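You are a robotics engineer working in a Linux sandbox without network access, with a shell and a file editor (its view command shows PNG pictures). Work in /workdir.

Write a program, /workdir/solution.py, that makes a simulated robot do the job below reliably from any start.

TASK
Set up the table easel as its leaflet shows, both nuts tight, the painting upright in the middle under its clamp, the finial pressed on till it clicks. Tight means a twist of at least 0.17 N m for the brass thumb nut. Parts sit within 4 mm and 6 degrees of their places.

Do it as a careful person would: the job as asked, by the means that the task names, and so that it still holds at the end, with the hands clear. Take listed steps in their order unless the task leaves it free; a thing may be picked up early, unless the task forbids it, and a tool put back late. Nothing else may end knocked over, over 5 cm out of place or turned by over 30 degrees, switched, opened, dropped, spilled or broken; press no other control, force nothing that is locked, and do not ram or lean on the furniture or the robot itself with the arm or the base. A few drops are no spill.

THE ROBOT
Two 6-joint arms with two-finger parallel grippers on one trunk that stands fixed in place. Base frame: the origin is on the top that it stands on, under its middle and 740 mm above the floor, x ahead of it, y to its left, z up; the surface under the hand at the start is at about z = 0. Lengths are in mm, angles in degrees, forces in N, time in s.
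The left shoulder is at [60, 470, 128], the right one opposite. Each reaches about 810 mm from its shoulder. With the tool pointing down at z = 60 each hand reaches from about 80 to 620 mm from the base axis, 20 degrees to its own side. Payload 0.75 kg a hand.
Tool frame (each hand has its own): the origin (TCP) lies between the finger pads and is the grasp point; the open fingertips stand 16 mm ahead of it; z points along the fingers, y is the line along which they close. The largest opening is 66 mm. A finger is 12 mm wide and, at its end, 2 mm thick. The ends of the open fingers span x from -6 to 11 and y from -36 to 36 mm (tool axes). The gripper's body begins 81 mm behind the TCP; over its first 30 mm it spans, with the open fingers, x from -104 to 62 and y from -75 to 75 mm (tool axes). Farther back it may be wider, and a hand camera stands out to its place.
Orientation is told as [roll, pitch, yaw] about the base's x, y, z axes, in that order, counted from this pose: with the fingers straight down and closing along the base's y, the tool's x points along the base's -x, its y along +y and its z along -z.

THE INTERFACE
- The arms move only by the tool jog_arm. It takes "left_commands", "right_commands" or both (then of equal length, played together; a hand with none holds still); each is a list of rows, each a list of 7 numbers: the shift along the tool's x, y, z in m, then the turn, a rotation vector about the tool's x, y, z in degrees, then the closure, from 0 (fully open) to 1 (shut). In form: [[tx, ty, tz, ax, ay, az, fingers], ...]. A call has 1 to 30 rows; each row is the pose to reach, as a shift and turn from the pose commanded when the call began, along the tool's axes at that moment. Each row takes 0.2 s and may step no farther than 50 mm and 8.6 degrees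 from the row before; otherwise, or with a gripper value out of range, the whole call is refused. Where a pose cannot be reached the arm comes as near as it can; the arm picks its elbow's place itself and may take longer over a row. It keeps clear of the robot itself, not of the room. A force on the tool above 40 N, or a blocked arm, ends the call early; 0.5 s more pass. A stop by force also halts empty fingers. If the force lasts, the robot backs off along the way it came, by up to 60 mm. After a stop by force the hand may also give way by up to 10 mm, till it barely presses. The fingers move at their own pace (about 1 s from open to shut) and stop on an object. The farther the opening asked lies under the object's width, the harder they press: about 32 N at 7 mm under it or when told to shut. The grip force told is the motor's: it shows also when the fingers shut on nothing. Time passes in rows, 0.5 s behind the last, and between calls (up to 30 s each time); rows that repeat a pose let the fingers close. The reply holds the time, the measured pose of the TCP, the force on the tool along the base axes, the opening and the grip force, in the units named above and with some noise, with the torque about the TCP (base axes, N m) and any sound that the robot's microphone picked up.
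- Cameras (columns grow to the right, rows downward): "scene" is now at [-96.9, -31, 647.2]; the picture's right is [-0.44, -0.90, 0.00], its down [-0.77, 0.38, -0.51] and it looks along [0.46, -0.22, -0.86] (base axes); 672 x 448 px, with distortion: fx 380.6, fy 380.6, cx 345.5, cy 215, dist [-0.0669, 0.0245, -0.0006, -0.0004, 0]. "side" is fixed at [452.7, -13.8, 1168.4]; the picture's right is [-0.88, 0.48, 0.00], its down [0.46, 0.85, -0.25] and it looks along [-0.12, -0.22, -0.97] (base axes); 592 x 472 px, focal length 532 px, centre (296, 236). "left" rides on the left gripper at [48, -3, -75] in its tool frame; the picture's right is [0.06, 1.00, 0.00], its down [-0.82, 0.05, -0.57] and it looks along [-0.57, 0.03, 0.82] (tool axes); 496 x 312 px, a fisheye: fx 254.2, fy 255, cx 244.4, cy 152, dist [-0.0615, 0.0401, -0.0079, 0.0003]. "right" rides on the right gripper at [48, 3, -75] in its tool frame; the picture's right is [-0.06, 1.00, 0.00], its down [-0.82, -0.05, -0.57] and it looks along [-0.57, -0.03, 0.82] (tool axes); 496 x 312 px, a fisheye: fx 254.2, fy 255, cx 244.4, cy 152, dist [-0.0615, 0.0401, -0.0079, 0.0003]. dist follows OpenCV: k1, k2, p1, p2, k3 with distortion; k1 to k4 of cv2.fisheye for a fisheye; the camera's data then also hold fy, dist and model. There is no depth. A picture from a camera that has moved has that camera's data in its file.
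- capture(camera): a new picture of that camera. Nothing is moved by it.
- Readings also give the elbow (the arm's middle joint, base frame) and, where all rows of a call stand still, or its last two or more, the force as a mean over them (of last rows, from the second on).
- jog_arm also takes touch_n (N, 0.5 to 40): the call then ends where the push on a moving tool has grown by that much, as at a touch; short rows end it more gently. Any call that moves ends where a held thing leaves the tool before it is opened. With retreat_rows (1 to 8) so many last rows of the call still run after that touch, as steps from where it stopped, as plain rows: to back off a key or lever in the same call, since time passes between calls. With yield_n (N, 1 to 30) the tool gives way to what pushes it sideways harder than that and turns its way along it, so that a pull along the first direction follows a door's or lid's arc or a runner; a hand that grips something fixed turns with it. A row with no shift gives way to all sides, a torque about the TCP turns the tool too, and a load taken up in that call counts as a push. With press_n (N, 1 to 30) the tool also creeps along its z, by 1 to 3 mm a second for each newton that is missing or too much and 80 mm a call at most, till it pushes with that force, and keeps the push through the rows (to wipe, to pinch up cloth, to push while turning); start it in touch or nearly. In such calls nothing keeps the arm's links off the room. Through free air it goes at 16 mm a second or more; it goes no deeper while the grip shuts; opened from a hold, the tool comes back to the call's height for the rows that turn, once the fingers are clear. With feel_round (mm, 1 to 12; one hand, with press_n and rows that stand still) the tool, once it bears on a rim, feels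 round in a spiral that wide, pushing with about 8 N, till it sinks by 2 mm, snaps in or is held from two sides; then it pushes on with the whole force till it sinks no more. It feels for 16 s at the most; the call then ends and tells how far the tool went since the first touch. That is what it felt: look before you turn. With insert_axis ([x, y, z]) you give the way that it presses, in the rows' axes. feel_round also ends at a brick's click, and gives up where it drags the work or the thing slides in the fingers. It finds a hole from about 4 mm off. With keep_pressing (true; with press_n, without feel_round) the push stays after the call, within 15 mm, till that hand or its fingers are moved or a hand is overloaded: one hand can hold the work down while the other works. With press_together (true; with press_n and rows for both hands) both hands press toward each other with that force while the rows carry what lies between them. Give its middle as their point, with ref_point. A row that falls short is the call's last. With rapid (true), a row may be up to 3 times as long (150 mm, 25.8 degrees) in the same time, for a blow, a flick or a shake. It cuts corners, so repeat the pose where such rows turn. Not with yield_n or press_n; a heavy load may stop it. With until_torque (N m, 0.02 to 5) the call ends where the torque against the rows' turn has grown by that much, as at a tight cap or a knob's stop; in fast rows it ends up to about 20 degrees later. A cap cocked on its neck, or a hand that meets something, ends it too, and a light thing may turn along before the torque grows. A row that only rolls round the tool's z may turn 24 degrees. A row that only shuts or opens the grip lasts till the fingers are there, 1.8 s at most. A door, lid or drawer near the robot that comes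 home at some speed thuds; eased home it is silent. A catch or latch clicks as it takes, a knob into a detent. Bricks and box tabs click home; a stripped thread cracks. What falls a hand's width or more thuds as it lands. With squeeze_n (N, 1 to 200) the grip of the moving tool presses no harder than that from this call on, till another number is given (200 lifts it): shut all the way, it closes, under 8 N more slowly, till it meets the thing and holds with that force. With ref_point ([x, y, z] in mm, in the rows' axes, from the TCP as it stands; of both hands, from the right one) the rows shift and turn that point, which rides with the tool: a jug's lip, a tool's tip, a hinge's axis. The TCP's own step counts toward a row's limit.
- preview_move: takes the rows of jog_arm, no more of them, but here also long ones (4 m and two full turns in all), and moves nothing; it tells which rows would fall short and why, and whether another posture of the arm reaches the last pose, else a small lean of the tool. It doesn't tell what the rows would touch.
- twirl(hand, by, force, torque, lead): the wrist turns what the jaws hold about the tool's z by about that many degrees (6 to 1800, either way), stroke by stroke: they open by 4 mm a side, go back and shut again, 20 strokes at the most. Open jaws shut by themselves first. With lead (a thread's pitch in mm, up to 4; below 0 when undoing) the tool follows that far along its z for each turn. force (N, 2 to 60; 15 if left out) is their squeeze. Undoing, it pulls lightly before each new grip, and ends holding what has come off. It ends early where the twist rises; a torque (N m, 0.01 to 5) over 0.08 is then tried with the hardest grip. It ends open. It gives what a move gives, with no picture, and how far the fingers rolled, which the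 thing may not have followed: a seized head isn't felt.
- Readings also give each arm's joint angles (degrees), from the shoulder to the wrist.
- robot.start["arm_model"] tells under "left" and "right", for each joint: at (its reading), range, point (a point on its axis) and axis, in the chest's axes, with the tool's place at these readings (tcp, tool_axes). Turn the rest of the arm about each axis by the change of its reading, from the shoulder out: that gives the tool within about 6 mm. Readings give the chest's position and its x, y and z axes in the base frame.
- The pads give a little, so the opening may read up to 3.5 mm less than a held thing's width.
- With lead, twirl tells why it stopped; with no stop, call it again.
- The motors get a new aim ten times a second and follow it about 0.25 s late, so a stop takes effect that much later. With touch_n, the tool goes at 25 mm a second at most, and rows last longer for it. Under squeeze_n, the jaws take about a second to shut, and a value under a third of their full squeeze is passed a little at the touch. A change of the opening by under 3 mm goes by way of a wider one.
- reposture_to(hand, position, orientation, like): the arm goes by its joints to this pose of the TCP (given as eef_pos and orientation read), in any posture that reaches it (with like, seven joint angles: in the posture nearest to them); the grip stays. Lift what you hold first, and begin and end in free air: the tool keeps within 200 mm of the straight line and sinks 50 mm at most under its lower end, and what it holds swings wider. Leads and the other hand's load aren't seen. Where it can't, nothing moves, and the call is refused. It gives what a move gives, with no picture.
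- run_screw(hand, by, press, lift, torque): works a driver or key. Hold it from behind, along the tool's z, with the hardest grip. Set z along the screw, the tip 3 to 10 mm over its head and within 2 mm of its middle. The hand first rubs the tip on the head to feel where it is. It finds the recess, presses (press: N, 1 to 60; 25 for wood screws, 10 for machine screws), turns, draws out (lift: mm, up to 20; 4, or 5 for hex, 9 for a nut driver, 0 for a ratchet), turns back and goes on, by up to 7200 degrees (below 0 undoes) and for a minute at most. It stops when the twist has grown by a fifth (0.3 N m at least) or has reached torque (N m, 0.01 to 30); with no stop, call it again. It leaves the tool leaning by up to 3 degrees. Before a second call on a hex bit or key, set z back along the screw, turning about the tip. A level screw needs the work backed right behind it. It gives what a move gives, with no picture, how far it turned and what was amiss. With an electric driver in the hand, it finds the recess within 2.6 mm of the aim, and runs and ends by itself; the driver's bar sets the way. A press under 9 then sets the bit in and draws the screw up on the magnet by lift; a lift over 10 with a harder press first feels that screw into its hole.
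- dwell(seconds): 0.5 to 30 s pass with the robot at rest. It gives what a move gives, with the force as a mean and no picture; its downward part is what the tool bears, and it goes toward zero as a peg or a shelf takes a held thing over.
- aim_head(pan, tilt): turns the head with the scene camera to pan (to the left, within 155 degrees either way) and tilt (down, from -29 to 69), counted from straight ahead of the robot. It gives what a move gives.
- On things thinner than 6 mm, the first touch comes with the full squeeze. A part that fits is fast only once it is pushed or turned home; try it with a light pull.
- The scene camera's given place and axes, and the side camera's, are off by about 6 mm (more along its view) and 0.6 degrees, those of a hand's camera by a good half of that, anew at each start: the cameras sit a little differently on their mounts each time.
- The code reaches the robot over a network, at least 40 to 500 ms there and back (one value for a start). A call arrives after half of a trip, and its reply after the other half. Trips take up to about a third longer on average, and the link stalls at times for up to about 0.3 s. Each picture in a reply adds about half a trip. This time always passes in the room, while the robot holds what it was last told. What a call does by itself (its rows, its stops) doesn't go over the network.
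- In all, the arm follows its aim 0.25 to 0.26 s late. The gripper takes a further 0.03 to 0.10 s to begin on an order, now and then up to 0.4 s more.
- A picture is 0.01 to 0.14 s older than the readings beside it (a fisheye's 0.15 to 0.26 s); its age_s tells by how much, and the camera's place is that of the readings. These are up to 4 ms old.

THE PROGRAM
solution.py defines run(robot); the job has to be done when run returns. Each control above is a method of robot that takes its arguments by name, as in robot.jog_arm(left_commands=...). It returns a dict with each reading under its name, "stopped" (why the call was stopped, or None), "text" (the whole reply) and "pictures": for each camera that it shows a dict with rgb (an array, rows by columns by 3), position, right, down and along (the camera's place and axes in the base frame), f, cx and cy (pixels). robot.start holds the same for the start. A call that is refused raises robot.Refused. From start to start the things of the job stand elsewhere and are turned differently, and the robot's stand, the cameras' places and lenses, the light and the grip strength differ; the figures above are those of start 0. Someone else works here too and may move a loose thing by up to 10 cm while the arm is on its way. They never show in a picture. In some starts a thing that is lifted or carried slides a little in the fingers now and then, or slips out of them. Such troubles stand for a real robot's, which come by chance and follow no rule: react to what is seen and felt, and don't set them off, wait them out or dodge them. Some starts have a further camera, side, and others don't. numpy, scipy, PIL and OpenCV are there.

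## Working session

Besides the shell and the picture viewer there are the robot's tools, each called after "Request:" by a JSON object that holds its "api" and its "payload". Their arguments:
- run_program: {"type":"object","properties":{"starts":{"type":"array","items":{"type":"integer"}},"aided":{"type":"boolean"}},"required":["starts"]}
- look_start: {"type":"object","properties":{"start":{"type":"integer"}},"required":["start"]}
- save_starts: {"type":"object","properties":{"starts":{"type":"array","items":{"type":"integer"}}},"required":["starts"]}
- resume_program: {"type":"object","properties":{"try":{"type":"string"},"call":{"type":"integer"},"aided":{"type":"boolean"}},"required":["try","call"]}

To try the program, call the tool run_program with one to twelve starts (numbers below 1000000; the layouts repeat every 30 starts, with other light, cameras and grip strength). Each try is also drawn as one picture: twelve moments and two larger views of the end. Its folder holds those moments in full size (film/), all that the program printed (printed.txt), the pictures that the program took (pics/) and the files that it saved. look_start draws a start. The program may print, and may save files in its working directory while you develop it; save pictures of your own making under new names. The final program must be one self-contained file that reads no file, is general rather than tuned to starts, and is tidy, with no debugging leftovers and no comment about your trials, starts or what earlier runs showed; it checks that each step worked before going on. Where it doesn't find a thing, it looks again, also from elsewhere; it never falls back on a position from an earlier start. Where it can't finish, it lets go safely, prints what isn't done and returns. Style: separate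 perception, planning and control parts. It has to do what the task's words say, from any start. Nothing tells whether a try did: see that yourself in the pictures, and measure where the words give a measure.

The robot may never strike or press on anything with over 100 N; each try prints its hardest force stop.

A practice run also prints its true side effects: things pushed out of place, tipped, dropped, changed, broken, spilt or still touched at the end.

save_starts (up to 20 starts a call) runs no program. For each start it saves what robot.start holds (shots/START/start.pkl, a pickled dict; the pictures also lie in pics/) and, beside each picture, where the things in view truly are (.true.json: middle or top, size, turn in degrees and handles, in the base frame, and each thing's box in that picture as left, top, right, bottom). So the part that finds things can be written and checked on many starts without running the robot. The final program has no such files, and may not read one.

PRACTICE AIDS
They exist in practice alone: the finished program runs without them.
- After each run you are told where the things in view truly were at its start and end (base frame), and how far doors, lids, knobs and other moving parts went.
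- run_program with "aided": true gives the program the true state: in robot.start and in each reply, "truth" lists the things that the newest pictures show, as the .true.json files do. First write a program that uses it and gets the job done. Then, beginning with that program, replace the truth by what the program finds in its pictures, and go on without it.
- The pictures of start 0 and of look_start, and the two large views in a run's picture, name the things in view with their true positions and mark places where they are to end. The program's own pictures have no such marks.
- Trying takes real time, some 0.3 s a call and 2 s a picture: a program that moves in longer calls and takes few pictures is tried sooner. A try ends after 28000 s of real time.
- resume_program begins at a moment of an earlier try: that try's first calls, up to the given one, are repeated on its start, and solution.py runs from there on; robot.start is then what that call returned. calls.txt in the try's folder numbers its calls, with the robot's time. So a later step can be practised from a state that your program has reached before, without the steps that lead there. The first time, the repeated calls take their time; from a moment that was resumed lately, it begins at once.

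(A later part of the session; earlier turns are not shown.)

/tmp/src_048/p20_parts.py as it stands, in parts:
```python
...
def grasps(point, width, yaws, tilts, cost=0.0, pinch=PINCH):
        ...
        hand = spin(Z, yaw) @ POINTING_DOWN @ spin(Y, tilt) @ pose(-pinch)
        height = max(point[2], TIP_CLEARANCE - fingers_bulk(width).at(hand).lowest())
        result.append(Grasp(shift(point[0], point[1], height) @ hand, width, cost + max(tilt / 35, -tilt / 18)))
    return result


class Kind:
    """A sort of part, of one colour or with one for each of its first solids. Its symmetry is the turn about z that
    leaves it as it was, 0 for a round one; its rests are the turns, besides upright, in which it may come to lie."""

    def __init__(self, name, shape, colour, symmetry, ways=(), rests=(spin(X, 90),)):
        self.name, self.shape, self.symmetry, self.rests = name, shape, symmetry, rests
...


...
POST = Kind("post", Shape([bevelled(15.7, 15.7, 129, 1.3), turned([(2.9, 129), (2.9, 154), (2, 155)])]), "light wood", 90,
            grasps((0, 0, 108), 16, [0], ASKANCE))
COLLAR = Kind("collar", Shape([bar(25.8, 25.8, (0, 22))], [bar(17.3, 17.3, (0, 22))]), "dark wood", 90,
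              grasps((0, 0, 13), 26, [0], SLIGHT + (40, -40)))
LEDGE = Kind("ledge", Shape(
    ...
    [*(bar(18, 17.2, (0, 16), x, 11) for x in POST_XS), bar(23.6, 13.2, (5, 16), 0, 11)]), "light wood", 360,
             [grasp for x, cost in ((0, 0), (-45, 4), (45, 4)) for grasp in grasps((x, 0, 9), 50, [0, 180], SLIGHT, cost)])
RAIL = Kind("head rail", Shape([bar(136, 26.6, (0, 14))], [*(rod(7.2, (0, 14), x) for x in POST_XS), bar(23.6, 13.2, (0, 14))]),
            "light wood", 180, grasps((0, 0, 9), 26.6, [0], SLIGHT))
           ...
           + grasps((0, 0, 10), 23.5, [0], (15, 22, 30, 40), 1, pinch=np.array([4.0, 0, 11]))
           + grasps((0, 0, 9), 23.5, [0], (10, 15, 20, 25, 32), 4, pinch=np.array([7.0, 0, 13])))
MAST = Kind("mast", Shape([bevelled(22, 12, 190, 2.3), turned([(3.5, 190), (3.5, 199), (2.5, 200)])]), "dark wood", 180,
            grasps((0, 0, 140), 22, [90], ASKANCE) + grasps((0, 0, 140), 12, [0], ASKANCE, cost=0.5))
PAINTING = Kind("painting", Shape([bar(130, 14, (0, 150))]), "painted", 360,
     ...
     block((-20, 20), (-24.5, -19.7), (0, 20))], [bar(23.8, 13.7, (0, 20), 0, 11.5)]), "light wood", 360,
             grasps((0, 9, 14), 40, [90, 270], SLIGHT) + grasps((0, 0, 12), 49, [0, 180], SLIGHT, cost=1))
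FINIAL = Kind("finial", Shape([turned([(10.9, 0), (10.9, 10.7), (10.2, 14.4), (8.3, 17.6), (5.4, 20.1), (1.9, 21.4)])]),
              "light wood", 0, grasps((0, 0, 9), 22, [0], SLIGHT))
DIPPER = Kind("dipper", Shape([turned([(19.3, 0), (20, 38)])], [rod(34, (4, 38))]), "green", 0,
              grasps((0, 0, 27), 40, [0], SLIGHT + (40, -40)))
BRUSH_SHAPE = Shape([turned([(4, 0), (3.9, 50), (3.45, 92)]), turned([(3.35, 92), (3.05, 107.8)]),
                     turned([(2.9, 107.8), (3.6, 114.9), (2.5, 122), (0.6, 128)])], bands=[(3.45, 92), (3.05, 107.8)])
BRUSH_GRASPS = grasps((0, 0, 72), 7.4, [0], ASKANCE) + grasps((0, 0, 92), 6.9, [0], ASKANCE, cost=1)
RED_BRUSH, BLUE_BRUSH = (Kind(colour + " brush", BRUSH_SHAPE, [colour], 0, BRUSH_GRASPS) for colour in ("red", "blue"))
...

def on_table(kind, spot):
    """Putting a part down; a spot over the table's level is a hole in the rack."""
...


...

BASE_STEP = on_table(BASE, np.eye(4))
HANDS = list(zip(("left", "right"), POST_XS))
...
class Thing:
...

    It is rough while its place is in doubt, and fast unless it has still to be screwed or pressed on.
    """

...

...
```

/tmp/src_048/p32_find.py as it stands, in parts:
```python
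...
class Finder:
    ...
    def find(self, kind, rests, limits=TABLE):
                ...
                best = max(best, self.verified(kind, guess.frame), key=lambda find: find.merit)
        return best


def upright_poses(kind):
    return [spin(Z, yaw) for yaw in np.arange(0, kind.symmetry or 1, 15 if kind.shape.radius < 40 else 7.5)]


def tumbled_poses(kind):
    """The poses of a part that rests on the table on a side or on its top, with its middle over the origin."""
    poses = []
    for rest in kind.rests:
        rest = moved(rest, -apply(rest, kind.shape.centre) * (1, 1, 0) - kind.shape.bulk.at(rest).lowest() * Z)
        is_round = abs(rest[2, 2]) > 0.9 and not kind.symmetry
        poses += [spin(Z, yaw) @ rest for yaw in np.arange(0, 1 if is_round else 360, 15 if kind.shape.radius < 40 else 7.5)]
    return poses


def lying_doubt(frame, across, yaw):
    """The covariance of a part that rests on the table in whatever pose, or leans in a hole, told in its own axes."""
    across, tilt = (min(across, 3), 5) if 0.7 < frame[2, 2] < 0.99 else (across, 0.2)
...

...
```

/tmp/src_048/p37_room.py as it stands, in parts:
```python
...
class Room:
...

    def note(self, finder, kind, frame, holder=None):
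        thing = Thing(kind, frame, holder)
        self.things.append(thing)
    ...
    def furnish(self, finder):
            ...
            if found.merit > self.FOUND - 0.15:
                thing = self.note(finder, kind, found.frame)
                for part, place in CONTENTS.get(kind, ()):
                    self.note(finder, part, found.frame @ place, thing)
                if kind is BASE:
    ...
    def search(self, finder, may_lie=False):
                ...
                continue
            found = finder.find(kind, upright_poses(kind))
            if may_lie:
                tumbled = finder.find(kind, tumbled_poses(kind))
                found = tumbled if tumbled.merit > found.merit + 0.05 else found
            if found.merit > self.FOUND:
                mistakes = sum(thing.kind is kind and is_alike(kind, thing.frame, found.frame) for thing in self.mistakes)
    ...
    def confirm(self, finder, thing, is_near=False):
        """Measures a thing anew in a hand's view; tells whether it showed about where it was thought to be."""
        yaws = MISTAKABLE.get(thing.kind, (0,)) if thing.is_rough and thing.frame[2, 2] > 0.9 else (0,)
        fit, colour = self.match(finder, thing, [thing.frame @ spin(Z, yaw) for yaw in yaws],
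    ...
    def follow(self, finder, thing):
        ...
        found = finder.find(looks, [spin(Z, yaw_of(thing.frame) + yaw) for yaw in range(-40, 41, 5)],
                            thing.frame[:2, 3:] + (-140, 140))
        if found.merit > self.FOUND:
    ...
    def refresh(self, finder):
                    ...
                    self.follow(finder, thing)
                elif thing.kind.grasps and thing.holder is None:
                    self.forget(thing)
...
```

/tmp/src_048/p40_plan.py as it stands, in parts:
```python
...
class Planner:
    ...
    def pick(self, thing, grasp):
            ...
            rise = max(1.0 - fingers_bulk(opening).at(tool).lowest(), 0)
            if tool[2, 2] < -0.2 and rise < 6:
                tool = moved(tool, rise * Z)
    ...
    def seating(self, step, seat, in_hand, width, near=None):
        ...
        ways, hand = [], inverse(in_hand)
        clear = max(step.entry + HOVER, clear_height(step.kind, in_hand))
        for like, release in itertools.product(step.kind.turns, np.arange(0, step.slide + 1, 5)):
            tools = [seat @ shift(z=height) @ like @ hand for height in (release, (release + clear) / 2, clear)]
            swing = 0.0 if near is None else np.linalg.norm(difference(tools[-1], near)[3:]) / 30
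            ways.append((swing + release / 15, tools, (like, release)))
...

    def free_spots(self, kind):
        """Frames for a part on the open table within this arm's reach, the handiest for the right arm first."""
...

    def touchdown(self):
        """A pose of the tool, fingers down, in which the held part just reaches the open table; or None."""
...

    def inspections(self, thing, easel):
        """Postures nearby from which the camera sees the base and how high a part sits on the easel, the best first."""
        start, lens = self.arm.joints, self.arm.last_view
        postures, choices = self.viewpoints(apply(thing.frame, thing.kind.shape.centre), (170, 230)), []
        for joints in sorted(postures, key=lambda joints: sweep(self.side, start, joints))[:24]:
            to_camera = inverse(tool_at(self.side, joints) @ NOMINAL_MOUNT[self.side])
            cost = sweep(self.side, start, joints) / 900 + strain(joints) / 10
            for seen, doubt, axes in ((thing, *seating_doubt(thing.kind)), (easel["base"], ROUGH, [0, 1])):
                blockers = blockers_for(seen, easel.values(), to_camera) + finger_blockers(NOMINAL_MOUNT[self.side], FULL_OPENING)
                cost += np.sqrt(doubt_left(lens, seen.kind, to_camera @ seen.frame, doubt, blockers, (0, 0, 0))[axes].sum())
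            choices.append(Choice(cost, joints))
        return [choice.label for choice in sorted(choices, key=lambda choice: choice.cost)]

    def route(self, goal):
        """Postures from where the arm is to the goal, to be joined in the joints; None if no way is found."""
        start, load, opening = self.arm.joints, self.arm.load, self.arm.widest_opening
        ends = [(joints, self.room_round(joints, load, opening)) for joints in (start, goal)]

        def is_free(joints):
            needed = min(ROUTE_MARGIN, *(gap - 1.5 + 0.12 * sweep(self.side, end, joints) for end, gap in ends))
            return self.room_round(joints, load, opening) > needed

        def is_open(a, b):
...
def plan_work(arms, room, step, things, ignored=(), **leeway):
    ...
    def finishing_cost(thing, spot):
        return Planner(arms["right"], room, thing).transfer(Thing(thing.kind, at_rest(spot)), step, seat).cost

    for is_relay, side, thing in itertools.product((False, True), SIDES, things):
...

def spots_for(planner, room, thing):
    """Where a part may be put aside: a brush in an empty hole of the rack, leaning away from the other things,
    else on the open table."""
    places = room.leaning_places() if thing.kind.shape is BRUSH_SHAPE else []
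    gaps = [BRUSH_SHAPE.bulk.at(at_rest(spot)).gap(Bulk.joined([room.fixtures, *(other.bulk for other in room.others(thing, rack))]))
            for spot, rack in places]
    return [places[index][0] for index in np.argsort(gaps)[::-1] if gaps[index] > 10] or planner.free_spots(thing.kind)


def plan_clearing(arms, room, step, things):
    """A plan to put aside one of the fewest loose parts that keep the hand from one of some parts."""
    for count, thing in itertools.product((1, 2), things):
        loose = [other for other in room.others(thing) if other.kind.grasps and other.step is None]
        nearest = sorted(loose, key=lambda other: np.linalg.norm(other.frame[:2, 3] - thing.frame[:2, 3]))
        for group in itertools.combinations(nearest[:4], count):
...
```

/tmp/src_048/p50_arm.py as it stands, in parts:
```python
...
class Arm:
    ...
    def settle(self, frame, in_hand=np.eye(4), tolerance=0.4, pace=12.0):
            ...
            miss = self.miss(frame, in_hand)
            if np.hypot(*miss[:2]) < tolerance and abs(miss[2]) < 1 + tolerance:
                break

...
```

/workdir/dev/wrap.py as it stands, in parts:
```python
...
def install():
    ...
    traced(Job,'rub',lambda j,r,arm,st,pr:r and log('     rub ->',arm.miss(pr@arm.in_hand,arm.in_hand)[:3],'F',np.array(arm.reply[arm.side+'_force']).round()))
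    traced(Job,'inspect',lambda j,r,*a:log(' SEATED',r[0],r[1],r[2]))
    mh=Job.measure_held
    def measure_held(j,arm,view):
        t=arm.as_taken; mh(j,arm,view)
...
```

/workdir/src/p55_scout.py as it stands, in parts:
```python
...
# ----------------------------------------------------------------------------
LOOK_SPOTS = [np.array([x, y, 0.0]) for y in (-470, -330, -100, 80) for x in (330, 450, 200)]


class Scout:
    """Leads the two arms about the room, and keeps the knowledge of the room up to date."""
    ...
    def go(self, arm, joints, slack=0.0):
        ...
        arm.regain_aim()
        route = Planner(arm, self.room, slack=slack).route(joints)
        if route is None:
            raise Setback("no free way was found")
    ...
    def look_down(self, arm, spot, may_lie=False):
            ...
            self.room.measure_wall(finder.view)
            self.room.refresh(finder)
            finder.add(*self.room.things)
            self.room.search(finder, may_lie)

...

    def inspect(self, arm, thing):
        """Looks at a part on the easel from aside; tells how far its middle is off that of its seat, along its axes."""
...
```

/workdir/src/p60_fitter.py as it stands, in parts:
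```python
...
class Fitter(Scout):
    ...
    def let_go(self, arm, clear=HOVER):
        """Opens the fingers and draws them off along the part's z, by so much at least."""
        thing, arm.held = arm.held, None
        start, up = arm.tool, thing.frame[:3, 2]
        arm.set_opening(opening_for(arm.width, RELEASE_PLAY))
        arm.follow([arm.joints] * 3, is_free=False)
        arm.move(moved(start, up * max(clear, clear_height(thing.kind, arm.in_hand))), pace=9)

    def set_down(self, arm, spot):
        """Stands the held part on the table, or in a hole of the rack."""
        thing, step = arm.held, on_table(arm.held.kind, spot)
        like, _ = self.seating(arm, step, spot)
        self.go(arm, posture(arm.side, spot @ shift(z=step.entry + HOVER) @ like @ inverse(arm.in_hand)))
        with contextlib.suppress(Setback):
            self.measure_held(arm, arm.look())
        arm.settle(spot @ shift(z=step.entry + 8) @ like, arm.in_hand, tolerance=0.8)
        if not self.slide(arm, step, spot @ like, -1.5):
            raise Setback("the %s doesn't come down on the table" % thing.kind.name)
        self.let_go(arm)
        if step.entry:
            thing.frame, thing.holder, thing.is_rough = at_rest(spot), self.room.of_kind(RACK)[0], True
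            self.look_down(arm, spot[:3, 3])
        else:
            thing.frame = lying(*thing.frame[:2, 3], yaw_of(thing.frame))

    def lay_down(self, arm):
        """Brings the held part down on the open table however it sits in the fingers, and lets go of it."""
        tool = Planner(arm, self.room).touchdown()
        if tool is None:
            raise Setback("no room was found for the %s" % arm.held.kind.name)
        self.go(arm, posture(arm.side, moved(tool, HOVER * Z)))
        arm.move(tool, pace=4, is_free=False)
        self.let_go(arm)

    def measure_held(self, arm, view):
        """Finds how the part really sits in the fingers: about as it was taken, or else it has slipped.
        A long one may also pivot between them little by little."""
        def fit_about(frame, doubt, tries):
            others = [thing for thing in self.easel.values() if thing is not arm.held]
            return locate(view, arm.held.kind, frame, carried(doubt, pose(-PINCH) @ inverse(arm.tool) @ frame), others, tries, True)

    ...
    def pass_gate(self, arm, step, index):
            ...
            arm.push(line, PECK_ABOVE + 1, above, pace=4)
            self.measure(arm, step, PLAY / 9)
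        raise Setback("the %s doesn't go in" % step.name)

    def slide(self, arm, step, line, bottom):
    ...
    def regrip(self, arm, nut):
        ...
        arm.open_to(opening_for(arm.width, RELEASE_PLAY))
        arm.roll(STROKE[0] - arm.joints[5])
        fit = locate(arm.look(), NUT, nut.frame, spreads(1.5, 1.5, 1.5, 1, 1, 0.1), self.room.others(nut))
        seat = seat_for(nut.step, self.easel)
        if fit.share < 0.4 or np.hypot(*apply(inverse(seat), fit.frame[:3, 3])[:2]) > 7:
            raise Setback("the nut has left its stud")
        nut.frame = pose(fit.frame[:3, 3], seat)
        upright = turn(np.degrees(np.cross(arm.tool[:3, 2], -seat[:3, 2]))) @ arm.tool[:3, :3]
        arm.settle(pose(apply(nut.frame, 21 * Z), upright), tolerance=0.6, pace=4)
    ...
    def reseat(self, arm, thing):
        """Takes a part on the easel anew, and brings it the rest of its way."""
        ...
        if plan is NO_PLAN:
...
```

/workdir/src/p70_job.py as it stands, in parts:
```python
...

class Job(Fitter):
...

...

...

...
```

```bash
cd /workdir; cat > /tmp/p1.py <<'EOF'
exec(open('/tmp/patch1.py').read())
# parts
sub('p20_parts.py','''class Kind:
''','''def turning_grasps(point, width, yaws, height=None):
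    """Ways to take a part that lies on its side and stand it up; given its height, also to turn it there from its top."""
    ways = grasps(point, width, yaws, (40, -50), 4)
    return ways + [way._replace(tool=shift(z=height) @ ON_TOP @ way.tool) for way in ways if height]


ON_FRONT, ON_BACK, ON_RIGHT, ON_LEFT, ON_TOP = spin(X, 90), spin(X, -90), spin(Y, 90), spin(Y, -90), spin(X, 180)


class Kind:
''')
sub('p20_parts.py','rests=(spin(X, 90),)):','rests=(ON_FRONT,)):')
sub('p20_parts.py','grasps((0, 0, 13), 26, [0], SLIGHT + (40, -40)))','grasps((0, 0, 13), 26, [0], SLIGHT + (40, -40)) + turning_grasps((0, 0, 13), 26, [0]),\n              (ON_FRONT,))')
sub('p20_parts.py','''for grasp in grasps((x, 0, 9), 50, [0, 180], SLIGHT, cost)])''','''for grasp in grasps((x, 0, 9), 50, [0, 180], SLIGHT, cost)]
             + turning_grasps((0, 0, 9), 50, [0, 180], 16), (ON_TOP, ON_RIGHT, ON_LEFT))''')
sub('p20_parts.py','''pinch=np.array([7.0, 0, 13])))''','''pinch=np.array([7.0, 0, 13]))
           + turning_grasps((0, 0, 10), 23.5, [0], 14), (ON_FRONT, ON_TOP))''')
sub('p20_parts.py','''grasps((0, 0, 140), 12, [0], ASKANCE, cost=0.5))''','''grasps((0, 0, 140), 12, [0], ASKANCE, cost=0.5),
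            (ON_FRONT, ON_RIGHT))''')
sub('p20_parts.py','''grasps((0, 0, 12), 49, [0, 180], SLIGHT, cost=1))''','''grasps((0, 0, 12), 49, [0, 180], SLIGHT, cost=1)
             + turning_grasps((0, 0, 12), 40, [90, 270], 20) + turning_grasps((0, 0, 12), 49, [0, 180], 20),
             (ON_TOP, ON_FRONT, ON_BACK, ON_RIGHT, ON_LEFT))''')
sub('p20_parts.py','''grasps((0, 0, 9), 22, [0], SLIGHT))''','''grasps((0, 0, 9), 22, [0], SLIGHT) + turning_grasps((0, 0, 9), 22, [0]))''')
sub('p20_parts.py','''grasps((0, 0, 27), 40, [0], SLIGHT + (40, -40)))''','''grasps((0, 0, 27), 40, [0], SLIGHT + (40, -40)) + turning_grasps((0, 0, 22), 40, [0], 38), (ON_FRONT, ON_TOP))''')
sub('p20_parts.py',''' + turning_grasps((0, 0, 13), 26, [0]),\n              (ON_FRONT,))''',''' + turning_grasps((0, 0, 13), 26, [0]))''')
between('p20_parts.py','def on_table(kind, spot):','BASE_STEP =','''def is_hole(spot):
    """Whether a spot to put a part aside is a hole in the rack, and not one on the table."""
    return spot[2, 2] > 0.9 and spot[2, 3] > 3


def on_table(kind, spot):
    return Step(kind.name, kind, spot, [], 20.0 if is_hole(spot) else 0.0)


def at_rest(spot):
    """Where a part ends that is let go of at a spot."""
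    return spot @ TOPPLE if is_hole(spot) else spot


def way_up(frame):
    """The way that a part is lifted from a frame: along its z, unless it has tumbled."""
    return frame[:3, 2] if frame[2, 2] > 0.7 else Z


def raised(frame, height):
    return moved(frame, height * way_up(frame))


def resting(kind, rest):
    """The pose of a part that rests on the table in some turn, with its middle over the origin."""
    return moved(rest, -apply(rest, kind.shape.centre) * (1, 1, 0) - kind.shape.bulk.at(rest).lowest() * Z)


''')
between('p20_parts.py','    It is rough while its place',None,'''    It is rough while its place is in doubt, fast unless it has still to be screwed or pressed on, and may lie on any
    side once it has been lost.
    """

    def __init__(self, kind, frame, holder=None, may_lie=False):
        self.kind, self.frame, self.holder, self.may_lie, self.step = kind, frame, holder, may_lie, None
        self.is_rough, self.is_missed, self.is_fast, self.failed_picks = True, False, kind not in FASTENERS, []

    @property
    def bulk(self):
        return self.kind.shape.bulk.at(self.frame)

    @property
    def middle(self):
        return apply(self.frame, self.kind.shape.centre)

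    @property
    def is_loose(self):
        return bool(self.kind.grasps) and self.holder is None
''')
# find
between('p32_find.py','def upright_poses(kind):','def lying_doubt','''def upright_poses(kind):
    return [spin(Z, yaw) for yaw in np.arange(0, kind.symmetry or 1, 15 if kind.shape.radius < 40 else 7.5)]


def tumbled_poses(kind, rest):
    is_round = abs(rest[2, 2]) > 0.9 and not kind.symmetry
    yaws = np.arange(0, 1 if is_round else 360, 15 if kind.shape.radius < 40 else 7.5)
    return [spin(Z, yaw) @ resting(kind, rest) for yaw in yaws]


def round_about(point, reach):
    """The limits of a square on the table."""
    return point[:2, None] + (-reach, reach)


''')
sub('p32_find.py','''        return best


def upright_poses''','''        return best

    def find_part(self, kind, may_lie, limits=TABLE):
        """The best fit of a part that stands upright, or maybe has tumbled."""
        best = self.find(kind, upright_poses(kind), limits)
        tumbled = [self.find(kind, tumbled_poses(kind, rest), limits) for rest in kind.rests if may_lie]
        return max([best, *(find._replace(merit=find.merit - 0.04) for find in tumbled)], key=lambda find: find.merit)


def upright_poses''')
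# room
sub('p37_room.py','''    def note(self, finder, kind, frame, holder=None):
        thing = Thing(kind, frame, holder)''','''    def note(self, finder, kind, frame, holder=None, may_lie=False):
        thing = Thing(kind, frame, holder, may_lie)''')
sub('p37_room.py','''            found = finder.find(kind, upright_poses(kind))
            if may_lie:
                tumbled = finder.find(kind, tumbled_poses(kind))
                found = tumbled if tumbled.merit > found.merit + 0.05 else found
''','''            found = finder.find_part(kind, may_lie)
''')
sub('p37_room.py','''                    self.note(finder, kind, found.frame)

    def search_holders''','''                    self.note(finder, kind, found.frame, may_lie=may_lie)

    def question(self, view, may_lie):
        """Notes a loose thing anew if it looks more like a missing part than like the one that it was taken for."""
        for thing in [thing for thing in self.things if thing.is_loose]:
            kinds = [kind for kind in dict.fromkeys(self.missing()) if kind is not thing.kind]
            finder = Finder(view, OTHER_KIT) if kinds else None
            if finder and finder.shown(thing.kind, thing.frame, self.others(thing))[1] > 0.8:
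                finder.add(*self.others(thing))
                found, kind = max(((finder.find_part(kind, may_lie, round_about(thing.middle, 15)), kind) for kind in kinds),
                                  key=lambda pair: pair[0].merit)
                if found.merit > max(self.FOUND, finder.verified(thing.kind, thing.frame).merit + 0.1):
                    self.forget(thing)
                    self.note(finder, kind, found.frame, may_lie=may_lie)

    def search_holders''')
sub('p37_room.py','''        yaws = MISTAKABLE''','''        if thing.may_lie and thing.is_loose and not is_near:
            found = finder.find_part(thing.kind, True, round_about(thing.middle, 25))
            thing.frame = found.frame if found.merit > self.FOUND - 0.15 else thing.frame
        yaws = MISTAKABLE''')
sub('p37_room.py','''                            thing.frame[:2, 3:] + (-140, 140))''','''                            round_about(thing.middle, 140))''')
sub('p37_room.py','elif thing.kind.grasps and thing.holder is None:','elif thing.is_loose:')
# plan
sub('p40_plan.py','rise < 6:','rise < 8:')
sub('p40_plan.py','''        clear = max(step.entry + HOVER, clear_height(step.kind, in_hand))
        for like, release in itertools.product(step.kind.turns, np.arange(0, step.slide + 1, 5)):
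            tools = [seat @ shift(z=height) @ like @ hand for height in (release, (release + clear) / 2, clear)]
''','''        clear = max(step.entry + HOVER, clear_height(step.kind, in_hand))
        for like, release in itertools.product(step.kind.turns, np.arange(0, step.slide + 1, 5)):
            tools = [raised(seat, height) @ like @ hand for height in (release, (release + clear) / 2, clear)]
''')
between('p40_plan.py','    def free_spots(self, kind):','    def touchdown','''    def free_spots(self, kind, rest=np.eye(4)):
        """Frames for a part on the open table within this arm's reach, the handiest for the right arm first."""
        spots, rest = [], resting(kind, rest)
        for x, y in itertools.product(range(150, 421, 30), range(-510, 151, 30)):
            frame = lying(x, y, -90)
            gap = kind.shape.bulk.at(frame @ rest).gap(self.obstacles)
            away = {side: np.hypot(*(frame[:2, 3] - SHOULDER[side][:2])) for side in SIDES}
            if gap > 35 and away[self.side] < 640:
                spots.append((abs(away["right"] - 400) / 4 - gap, frame))
        spots = [frame for _, frame in sorted(spots, key=lambda spot: spot[0])[:30:3]]
        yaws = range(0, 360, 60) if rest[2, 2] < 0.5 else (0, 30, -30) if kind.symmetry > 90 else (0,)
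        return [spot @ spin(Z, yaw) @ rest for spot in spots for yaw in yaws]

''')
sub('p40_plan.py','''        return Planner(arms["right"], room, thing).transfer(Thing(thing.kind, at_rest(spot)), step, seat).cost
''','''        planner, there = Planner(arms["right"], room, thing), Thing(thing.kind, at_rest(spot))
        if spot[2, 2] < 0.5:
            return min(planner.pick(there, grasp).cost for grasp in thing.kind.grasps if grasp.tool[2, 2] < 0)
        return planner.transfer(there, step, seat).cost
''')
sub('p40_plan.py','''    else on the open table."""
''','''    else on the open table. One that lies on its top gets only as far as onto a side."""
    if thing.frame[2, 2] < -0.5:
        return [spot for rest in thing.kind.rests if rest is not ON_TOP for spot in planner.free_spots(thing.kind, rest)]
''')
sub('p40_plan.py','''    def route(self, goal):
        """Postures from where the arm is to the goal, to be joined in the joints; None if no way is found."""''','''    def route(self, goal, caution):
        """Postures from where the arm is to the goal, to be joined in the joints; None if no way is found.
        The room that is kept round the arm grows with caution, and away from the two ends."""''')
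sub('p40_plan.py','''            needed = min(ROUTE_MARGIN, *(gap - 1.5 + 0.12 * sweep(self.side, end, joints) for end, gap in ends))
            return self.room_round(joints, load, opening) > needed
''','''            near_ends = (gap - 1.5 + 0.12 * caution * sweep(self.side, end, joints) for end, gap in ends)
            return self.room_round(joints, load, opening) > min(caution * ROUTE_MARGIN, *near_ends)
''')
between('p40_plan.py','    def inspections(self','    def route(','''    def inspections(self, thing, easel):
        """Postures nearby from which the camera sees the base and how a part sits on the easel, the best first and
        each from another side."""
        start, lens, mount = self.arm.joints, self.arm.last_view, NOMINAL_MOUNT[self.side]
        postures, choices = self.viewpoints(thing.middle, (170, 230)), []
        for joints in sorted(postures, key=lambda joints: sweep(self.side, start, joints))[:32]:
            to_camera = inverse(tool_at(self.side, joints) @ mount)
            cost = sweep(self.side, start, joints) / 900 + strain(joints) / 10
            for seen, doubt, axes in ((thing, *seating_doubt(thing.kind)), (easel["base"], ROUGH, [0, 1])):
                blockers = blockers_for(seen, easel.values(), to_camera) + finger_blockers(mount, FULL_OPENING)
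                cost += np.sqrt(doubt_left(lens, seen.kind, to_camera @ seen.frame, doubt, blockers, (0, 0, 0))[axes].sum())
            choices.append(Choice(cost, joints))
        result, eyes = [], []
        for _, joints in sorted(choices, key=lambda choice: choice.cost):
            eye = (tool_at(self.side, joints) @ mount)[:3, 3]
            if all(np.linalg.norm(eye - other) > 60 for other in eyes):
                result.append(joints)
                eyes.append(eye)
        return result

''')
# arm
sub('p50_arm.py','''            if np.hypot(*miss[:2]) < tolerance and abs(miss[2]) < 1 + tolerance:
''','''            if np.hypot(*miss[:2]) < tolerance and abs(miss[2]) < 1 + tolerance or not self.knows_aim:
''')
# scout
sub('p55_scout.py','''        route = Planner(arm, self.room, slack=slack).route(joints)
''','''        planner = Planner(arm, self.room, slack=slack)
        route = planner.route(joints, caution=1.0) or planner.route(joints, caution=0.35)
''')
sub('p55_scout.py','''            self.room.refresh(finder)
''','''            self.room.refresh(finder)
            self.room.question(finder.view, may_lie)
''')
sub('p55_scout.py','''for x in (330, 450, 200)]
''','''for x in (330, 450, 200)]
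SEATED, CENTRED = 2.8, 1.7
"""How high over its seat a part may show, and how far off the middle the painting."""
''')
between('p55_scout.py','    def inspect(self',None,'''    def offset_on_easel(self, view, thing):
        """How far a part's middle is off that of its seat in a picture, along its axes; None if it doesn't show."""
        shows_base = self.room.measure_base(view, NUDGED)
        seat, middle = seat_for(thing.step, self.easel), thing.kind.shape.centre
        fit = locate(view, thing.kind, seat, seating_doubt(thing.kind)[0], self.room.others(thing), 6, shows_base)
        if fit.share < 0.5 or fit.count < 20:
            return None
        thing.frame = fit.frame
        if thing.kind is LEDGE:
            self.room.measure_guides(view, self.room.of_kind(POST), PLAY, shows_base)
        return apply(inverse(seat) @ fit.frame, middle) - middle

    def inspect(self, arm, thing):
        """Looks at a part on the easel from aside; tells whether it sits as it should. The painting, and a part that
        seems to stand proud, are looked at again till two looks agree."""
        arm.set_opening(FULL_OPENING)
        thing.frame, offsets = seat_for(thing.step, self.easel), []
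        for joints in Planner(arm, self.room).inspections(thing, self.easel)[:5]:
            self.go(arm, joints)
            offset = self.offset_on_easel(arm.look(), thing)
            if offset is not None:
                is_plain = thing.kind is not PAINTING and (offset[2] < SEATED or not thing.is_fast)
                agrees = any(np.abs(offset - other)[::2].max() < 1.5 for other in offsets)
                offsets.append(offset)
                if agrees or is_plain and len(offsets) == 1:
                    break
        if not offsets:
            self.room.forget(thing)
            raise Setback("the %s isn't seen on the easel" % thing.step.name)
        across, back, height = np.median(offsets, axis=0)
        is_well = height < SEATED and thing.is_fast and (thing.kind is not PAINTING or abs(across) < CENTRED)
        thing.frame = seat_for(thing.step, self.easel) @ (np.eye(4) if is_well else shift(across, back, max(height, 0)))
        return is_well
''')
# fitter
sub('p60_fitter.py','''        start, up = arm.tool, thing.frame[:3, 2]
''','''        start, up = arm.tool, way_up(thing.frame)
''')
sub('p60_fitter.py','''        """Opens the fingers and draws them off along the part's z, by so much at least."""''','''        """Opens the fingers and draws them off the part, by so much at least."""''')
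sub('p60_fitter.py','''clear_height(thing.kind, arm.in_hand))), pace=9)''','''clear_height(thing.kind, arm.in_hand, up @ thing.frame[:3, :3]))), pace=9)''')
between('p60_fitter.py','    def set_down(self','    def measure_held','''    def set_down(self, arm, spot):
        """Puts the held part on the table, or into a hole of the rack."""
        thing, step = arm.held, on_table(arm.held.kind, spot)
        like, _ = self.seating(arm, step, spot)
        self.go(arm, posture(arm.side, raised(spot, step.entry + HOVER) @ like @ inverse(arm.in_hand)))
        with contextlib.suppress(Setback):
            self.measure_held(arm, arm.look())
        arm.settle(raised(spot, step.entry + 8) @ like, arm.in_hand, tolerance=0.8)
        if not is_hole(spot):
            arm.move(raised(spot, -1.5) @ like @ inverse(arm.in_hand), pace=3, is_free=False)
        elif not self.slide(arm, step, spot @ like, -1.5):
            raise Setback("the %s doesn't go into the rack" % thing.kind.name)
        if thing.frame[2, 3] > spot[2, 3] + 4.5:
            raise Setback("the %s doesn't come down on the table" % thing.kind.name)
        self.let_go(arm)
        thing.frame = at_rest(spot) @ like
        if is_hole(spot):
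            thing.holder, thing.is_rough = self.room.of_kind(RACK)[0], True
            self.look_down(arm, spot[:3, 3])

    def lay_down(self, arm):
        """Brings the held part down on the open table however it sits in the fingers, and sees how it comes to lie."""
        thing, tool = arm.held, Planner(arm, self.room).touchdown()
        if tool is None:
            raise Setback("no room was found for the %s" % thing.kind.name)
        self.go(arm, posture(arm.side, moved(tool, HOVER * Z)))
        arm.move(tool, pace=4, is_free=False)
        self.let_go(arm)
        self.room.things.remove(thing)
        self.look_down(arm, thing.middle * (1, 1, 0), may_lie=True)

''')
sub('p60_fitter.py','''        arm.roll(STROKE[0] - arm.joints[5])
''','''        arm.roll(STROKE[0] - arm.joints[5], until_torque=0.25)
''')
sub('p60_fitter.py','''        if fit.share < 0.4 or np.hypot(*apply(inverse(seat), fit.frame[:3, 3])[:2]) > 7:
            raise Setback("the nut has left its stud")
        nut.frame = pose(fit.frame[:3, 3], seat)
''','''        across, back, height = apply(inverse(seat), fit.frame[:3, 3])
        if fit.share < 0.4 or np.hypot(across, back) > 7:
            raise Setback("the nut has left its stud")
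        nut.frame = seat @ shift(across, back, max(height, 0))
''')
sub('p60_fitter.py','''        step, seat = thing.step, seat_for(thing.step, self.easel)
        plan =''','''        step, seat, inspected = thing.step, seat_for(thing.step, self.easel), thing.frame
        plan =''')
sub('p60_fitter.py','''            self.measure(arm, step, PLAY / 9)
            self.lower(arm, step, seat_for(step, self.easel), release)
''','''            arm.hold(thing, inverse(arm.tool) @ inspected)
            self.lower(arm, step, seat, release)
''')
# job
sub('p70_job.py','ATTEMPTS, SEATED, CENTRED = 8, 2.8, 2.0','ATTEMPTS = 8')
sub('p70_job.py','''            across, _, height = self.inspect(self.arm, thing)
            if height < SEATED and thing.is_fast and (thing.kind is not PAINTING or abs(across) < CENTRED):
                thing.frame = seat_for(thing.step, self.easel)
''','''            if self.inspect(self.arm, thing):
''')
between('p70_job.py','    def put_aside(self):','    def recover','''    def put_aside(self):
        """Sets the held part down wherever that is easiest."""
        arm, planner = self.arm, Planner(self.arm, self.room)
        spots = spots_for(planner, self.room, arm.held)
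        costs = [planner.seating(on_table(arm.held.kind, spot), spot, arm.in_hand, arm.width).cost for spot in spots]
        if min(costs, default=np.inf) < np.inf:
            self.set_down(arm, spots[int(np.argmin(costs))])
        else:
            self.lay_down(arm)

''')
sub('p70_job.py','''        if self.arm.held and not self.persist(self.put_aside, functools.partial(self.withdraw, step)):
            self.lay_down(self.arm)
''','''        if self.arm.held:
            self.put_aside()
''')
EOF
python3 /tmp/p1.py; python3 - <<'EOF'
s=open('/workdir/dev/wrap.py').read()
s=s.replace("traced(Job,'inspect',lambda j,r,*a:log(' SEATED',r[0],r[1],r[2]))","traced(Job,'offset_on_easel',lambda j,r,*a:r is not None and log(' SEATED',r[0],r[1],r[2]))")
open('/workdir/dev/wrap.py','w').write(s)
EOF
cat dev/t_plan.py
```

```text
import sys,time; sys.path.insert(0,'/workdir/dev')
from lib import *
from truth import things_from_truth
class FA(Arm):
    def __init__(s,side,off): s.side,s.offsets,s.barred,s.held,s.reading,s.trim,s.opening,s.closure=side,off,[],None,PARKED-off,np.zeros((2,6)),66,0
rng=np.random.default_rng(int(os.environ.get('SEED',0))); N=float(os.environ.get('NOISE',0))
for s in map(int,sys.argv[1:]) if len(sys.argv)>1 else range(30):
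    room=Room(); room.things=things_from_truth(C.truth(s)); base=room.of_kind(BASE)[0]; base.step=BASE_STEP; room.easel['base']=base; out=[]; t0=time.time()
    room.wall,room.wall_margin=lying(250,-598 if s%30 in (10,13,14,16,17,23,24,28) else -645,0),8
    arms={k:FA(k,N*rng.normal(size=6)*[.5,.5,.5,2.5,2.5,2.5]) for k in SIDES}
    for st in STEPS:
        seat=seat_for(st,room.easel); th=None
        for _ in range(5):
            if not [t for t in room.of_kind(st.kind) if t.step is None]: out.append('?'); break
            p=choose_work(arms,room,st)
            if p.cost==np.inf: out.append('%s:NONE'%st.kind.name[:3]); th=[t for t in room.of_kind(st.kind) if t.step is None][0]; break
            g=p.grasp.tool; tilt=np.degrees(np.arctan2(g[2,0],-g[2,2])); th=p.thing; narrow=p.opening<min(p.grasp.width+10,66)
            if p.cost>7 and (st.kind not in (COLLAR,LEDGE) or p.cost>10) or p.side=='left' or narrow or p.spot is not None or st.kind in (PAINTING,NUT) and tilt<-14:
                if not(st.kind is CLAMP and p.cost<11): out.append('%s%s%s%s:%.1f/%d'%(th.kind.name[:3],'(L)'*(p.side=='left'),'(R)'*(p.spot is not None),'(narrow)'*narrow,p.cost,round(tilt)))
            if p.spot is None: break
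            th.frame=at_rest(p.spot); th.holder=room.of_kind(RACK)[0] if p.spot[2,3]>3 else None
        if th is None: th=Thing(st.kind,seat); room.things.append(th)
        th.frame=seat; room.attach(th,st)
    print(s,' '.join(out),'%.0fs'%(time.time()-t0),flush=True)
```

```bash
cd /workdir; cat > dev/t_tumble.py <<'EOF'
import sys,time; sys.path.insert(0,'/workdir/dev')
from lib import *
from truth import things_from_truth
class FA(Arm):
    def __init__(s,side,off): s.side,s.offsets,s.barred,s.held,s.reading,s.trim,s.opening,s.closure=side,off,[],None,PARKED-off,np.zeros((2,6)),66,0
rng=np.random.default_rng(1); RN={id(getattr(sys.modules['lib'],n)):n[3:].lower() for n in 'ON_FRONT ON_BACK ON_RIGHT ON_LEFT ON_TOP'.split()}
for i in map(int,sys.argv[1:]):
  for rest in STEPS[i].kind.rests:
    res=[]; t0=time.time()
    for s in (0,4,7,13,22):
        room=Room(); room.things=things_from_truth(C.truth(s)); base=room.of_kind(BASE)[0]; base.step=BASE_STEP; room.easel['base']=base
        room.wall,room.wall_margin=lying(250,-598 if s%30 in (10,13,14,16,17,23,24,28) else -645,0),8
        arms={k:FA(k,np.zeros(6)) for k in SIDES}
        for st in STEPS[:i]:
            c=[t for t in room.of_kind(st.kind) if t.step is None]
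            th=c[0] if c else Thing(st.kind,None)
            if not c: room.things.append(th)
            th.frame=seat_for(st,room.easel); room.attach(th,st)
        st=STEPS[i]; c=[t for t in room.of_kind(st.kind) if t.step is None]
        home=c[0].frame[:2,3] if c else np.array([300,-450]); room.things=[t for t in room.things if t not in c]
        obst=Planner(arms['right'],room).obstacles
        for k in range(2000):
            fr=lying(*(home+rng.normal(size=2)*(30+k/10)),rng.uniform(0,360))@resting(st.kind,rest)
            if st.kind.shape.bulk.at(fr).gap(obst)>8: break
        th=Thing(st.kind,fr); room.things.append(th); out=''
        for _ in range(6):
            p=choose_work(arms,room,st)
            if p.cost==np.inf: out+='X'; break
            out+='L'*(p.side=='left')+('c' if p.thing is not th else 'T' if p.spot is None else 'r' if p.spot[2,2]>.5 else 's')
            if p.spot is None: break
            p.thing.frame=at_rest(p.spot); p.thing.holder=room.of_kind(RACK)[0] if is_hole(p.spot) else None
        res.append(out)
    print(STEPS[i].name,RN[id(rest)],res,'%.0fs'%(time.time()-t0),flush=True)
EOF
(timeout 560 python3 dev/t_tumble.py 0 2 4 5 7 8 > /tmp/o1 2>&1 &); timeout 560 python3 dev/t_tumble.py 10 11 12 13 > /tmp/o2 2>&1; sleep 5; cat /tmp/o1 /tmp/o2
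```

```text
left post front ['X', 'T', 'X', 'X', 'X'] 11s
left collar front ['X', 'T', 'T', 'X', 'X'] 9s
ledge top ['LsT', 'sT', 'LsT', 'LsT', 'sT'] 16s
ledge right ['T', 'rT', 'T', 'X', 'LrT'] 14s
ledge left ['LrT', 'X', 'LrT', 'LrT', 'LrT'] 30s
head rail front ['X', 'X', 'X', 'X', 'X'] 13s
right nut front ['X', 'X', 'X', 'T', 'X'] 51s
right nut top ['sLrT', 'sLrT', 'sT', 'csT', 'sLrT'] 144s
mast front ['T', 'T', 'T', 'X', 'T'] 12s
mast right ['X', 'T', 'T', 'T', 'T'] 5s
clamp top ['LsrT', 'LsrT', 'LsrT', 'LsrT', 'LsrT'] 48s
clamp front ['LrT', 'LrT', 'LrT', 'LrT', 'LrT'] 27s
clamp back ['X', 'X', 'X', 'LrT', 'LrT'] 19s
clamp right ['X', 'LrT', 'X', 'X', 'LrT'] 19s
clamp left ['LrT', 'X', 'LrT', 'LrT', 'LrT'] 12s
finial front ['X', 'X', 'rT', 'X', 'rT'] 26s
dipper front ['T', 'T', 'T', 'rT', 'rT'] 38s
dipper top ['sLT', 'sLT', 'sT', 'sT', 'sLT'] 100s
red brush front ['X', 'T', 'T', 'X', 'X'] 19s
```

```bash
cd /workdir; cat > /tmp/p1.py <<'EOF'
exec(open('/tmp/patch1.py').read())
sub('p20_parts.py','''        height = max(point[2], TIP_CLEARANCE - fingers_bulk(width).at(hand).lowest())
''','''        height = max(point[2], TIP_CLEARANCE - fingers_bulk(width).at(hand).lowest()) if tilt < 90 else point[2]
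''')
between('p20_parts.py','def turning_grasps','ON_FRONT, ON_BACK','''def tumbled_grasps(point, width, yaws, tilts=(40, -50), height=None):
    """Ways to take a part that lies on its side: from above to shift it, and at some tilts to stand it up.
    Given its height, these also serve to get it from its top onto a side."""
    ways = grasps(point, width, yaws, tilts, 4)
    flipped = [way._replace(tool=shift(z=height) @ ON_TOP @ way.tool) for way in ways if height]
    return grasps(point, width, yaws, [90], 4) + ways + flipped


''')
s=open('/workdir/src/p20_parts.py').read()
s=s.replace('turning_grasps','tumbled_grasps').replace('[0, 180], 16)','[0, 180], height=16)').replace('[0], 14)','[0], height=14)').replace('270], 20)','270], height=20)').replace('180], 20)','180], height=20)').replace('[0], 38)','[0], height=38)')
open('/workdir/src/p20_parts.py','w').write(s)
sub('p20_parts.py','grasps((0, 0, 108), 16, [0], ASKANCE))','grasps((0, 0, 108), 16, [0], ASKANCE) + tumbled_grasps((0, 0, 68), 16, [0], ()))')
sub('p20_parts.py','''ASKANCE, cost=0.5),
            (ON_FRONT, ON_RIGHT))''','''ASKANCE, cost=0.5)
            + tumbled_grasps((0, 0, 96), 22, [90], ()) + tumbled_grasps((0, 0, 96), 12, [0], ()), (ON_FRONT, ON_RIGHT))''')
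sub('p20_parts.py','''BRUSH_GRASPS = grasps((0, 0, 72), 7.4, [0], ASKANCE) + grasps((0, 0, 92), 6.9, [0], ASKANCE, cost=1)''','''BRUSH_GRASPS = (grasps((0, 0, 72), 7.4, [0], ASKANCE) + grasps((0, 0, 92), 6.9, [0], ASKANCE, cost=1)
                + tumbled_grasps((0, 0, 56), 7.6, [0], ()))''')
sub('p40_plan.py','''            return min(planner.pick(there, grasp).cost for grasp in thing.kind.grasps if grasp.tool[2, 2] < 0)
''','''            return 8 + min(planner.pick(there, grasp).cost for grasp in thing.kind.grasps if grasp.tool[2, 2] < -0.3)
''')
between('p40_plan.py','def spots_for','def plan_clearing','''def spots_for(planner, room, thing):
    """Where a part may be put aside: a brush in an empty hole of the rack, leaning away from the other things, else
    on the open table. One that has tumbled may also be laid on a side; from its top it gets no farther."""
    kind, upness = thing.kind, thing.frame[2, 2]
    holes = []
    for spot, rack in room.leaning_places() if kind.shape is BRUSH_SHAPE else ():
        others = Bulk.joined([room.fixtures, *(other.bulk for other in room.others(thing, rack))])
        holes.append((kind.shape.bulk.at(at_rest(spot)).gap(others), spot))
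    upright = [spot for gap, spot in sorted(holes, key=lambda hole: -hole[0]) if gap > 10] or planner.free_spots(kind)
    sideways = [spot for rest in kind.rests if upness < 0.5 and rest is not ON_TOP for spot in planner.free_spots(kind, rest)]
    return upright + sideways if upness > -0.5 else sideways


''')
EOF
python3 /tmp/p1.py; (timeout 570 python3 dev/t_tumble.py 0 2 7 8 > /tmp/o1 2>&1 &); timeout 570 python3 dev/t_tumble.py 10 11 13 > /tmp/o2 2>&1; sleep 2; cat /tmp/o1 /tmp/o2
```

```text
left post front ['X', 'T', 'X', 'X', 'X'] 21s
left collar front ['csT', 'sT', 'T', 'X', 'X'] 15s
right nut front ['sT', 'sT', 'sT', 'sT', 'sT'] 179s
right nut top ['sLrT', 'sT', 'sT', 'csT', 'sT'] 287s
clamp top ['LsrT', 'LsrT', 'LsrT', 'LsrT', 'LsrT'] 73s
clamp front ['LrT', 'LrT', 'LrT', 'LrT', 'LrT'] 48s
clamp back ['X', 'LsrT', 'LsrT', 'LrT', 'LrT'] 64s
clamp right ['LsrT', 'LrT', 'LsrT', 'LsLrT', 'LrT'] 60s
clamp left ['LrT', 'LsrT', 'LrT', 'LrT', 'LrT'] 39s
finial front ['srT', 'srT', 'rT', 'srT', 'rT'] 140s
red brush front ['X', 'T', 'T', 'X', 'X'] 84s
```

```bash
cd /workdir; cat /tmp/o1 | tail -3; cat > /tmp/a.py <<'EOF'
import sys; sys.argv=['x']
exec(open('/workdir/dev/t_tumble.py').read())
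for i in (0,13):
  rng=np.random.default_rng(1); rest=ON_FRONT
  for s in (0,4,7,13,22):
        room=Room(); room.things=things_from_truth(C.truth(s)); base=room.of_kind(BASE)[0]; base.step=BASE_STEP; room.easel['base']=base
        room.wall,room.wall_margin=lying(250,-598 if s%30 in (10,13,14,16,17,23,24,28) else -645,0),8
        arms={k:FA(k,np.zeros(6)) for k in SIDES}
        for st in STEPS[:i]:
            c=[t for t in room.of_kind(st.kind) if t.step is None]
            th=c[0] if c else Thing(st.kind,None)
            if not c: room.things.append(th)
            th.frame=seat_for(st,room.easel); room.attach(th,st)
        st=STEPS[i]; c=[t for t in room.of_kind(st.kind) if t.step is None]
        home=c[0].frame[:2,3] if c else np.array([300,-450]); room.things=[t for t in room.things if t not in c]
        obst=Planner(arms['right'],room).obstacles
        for k in range(2000):
            fr=lying(*(home+rng.normal(size=2)*(30+k/10)),rng.uniform(0,360))@resting(st.kind,rest)
            if st.kind.shape.bulk.at(fr).gap(obst)>8: break
        th=Thing(st.kind,fr); room.things.append(th); pl=Planner(arms['right'],room,th)
        print(st.name,s,th.middle.round(),[round(pl.pick(th,g).cost,1) for g in st.kind.grasps],len(spots_for(pl,room,th)))
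EOF
python3 /tmp/a.py
```

```text
right nut top ['sLrT', 'sT', 'sT', 'csT', 'sT'] 287s
mast front ['T', 'T', 'T', 'X', 'T'] 22s
mast right ['sT', 'T', 'T', 'T', 'T'] 11s
left post 0 [ 361. -357.    8.] [inf, inf, inf, inf, inf] 4
left post 4 [ 463. -349.    8.] [inf, inf, inf, np.float64(4.9), inf] 28
left post 7 [ 350. -538.    8.] [inf, inf, inf, inf, np.float64(8.5)] 15
left post 13 [ 332. -298.    8.] [inf, inf, inf, inf, inf] 6
left post 22 [ 389. -351.    8.] [inf, inf, inf, inf, inf] 14
red brush 0 [ 113. -297.    4.] [inf, inf, inf, inf, inf, inf, inf, inf, np.float64(10.5)] 68
red brush 4 [ 251. -491.    4.] [inf, inf, inf, inf, inf, inf, inf, inf, np.float64(12.0)] 68
red brush 7 [ 226. -484.    4.] [inf, inf, inf, inf, inf, inf, inf, inf, np.float64(14.0)] 68
red brush 13 [  96. -314.    4.] [inf, inf, inf, inf, inf, inf, inf, inf, inf] 68
red brush 22 [ 243. -477.    4.] [inf, inf, inf, inf, inf, inf, inf, inf, inf] 68
```

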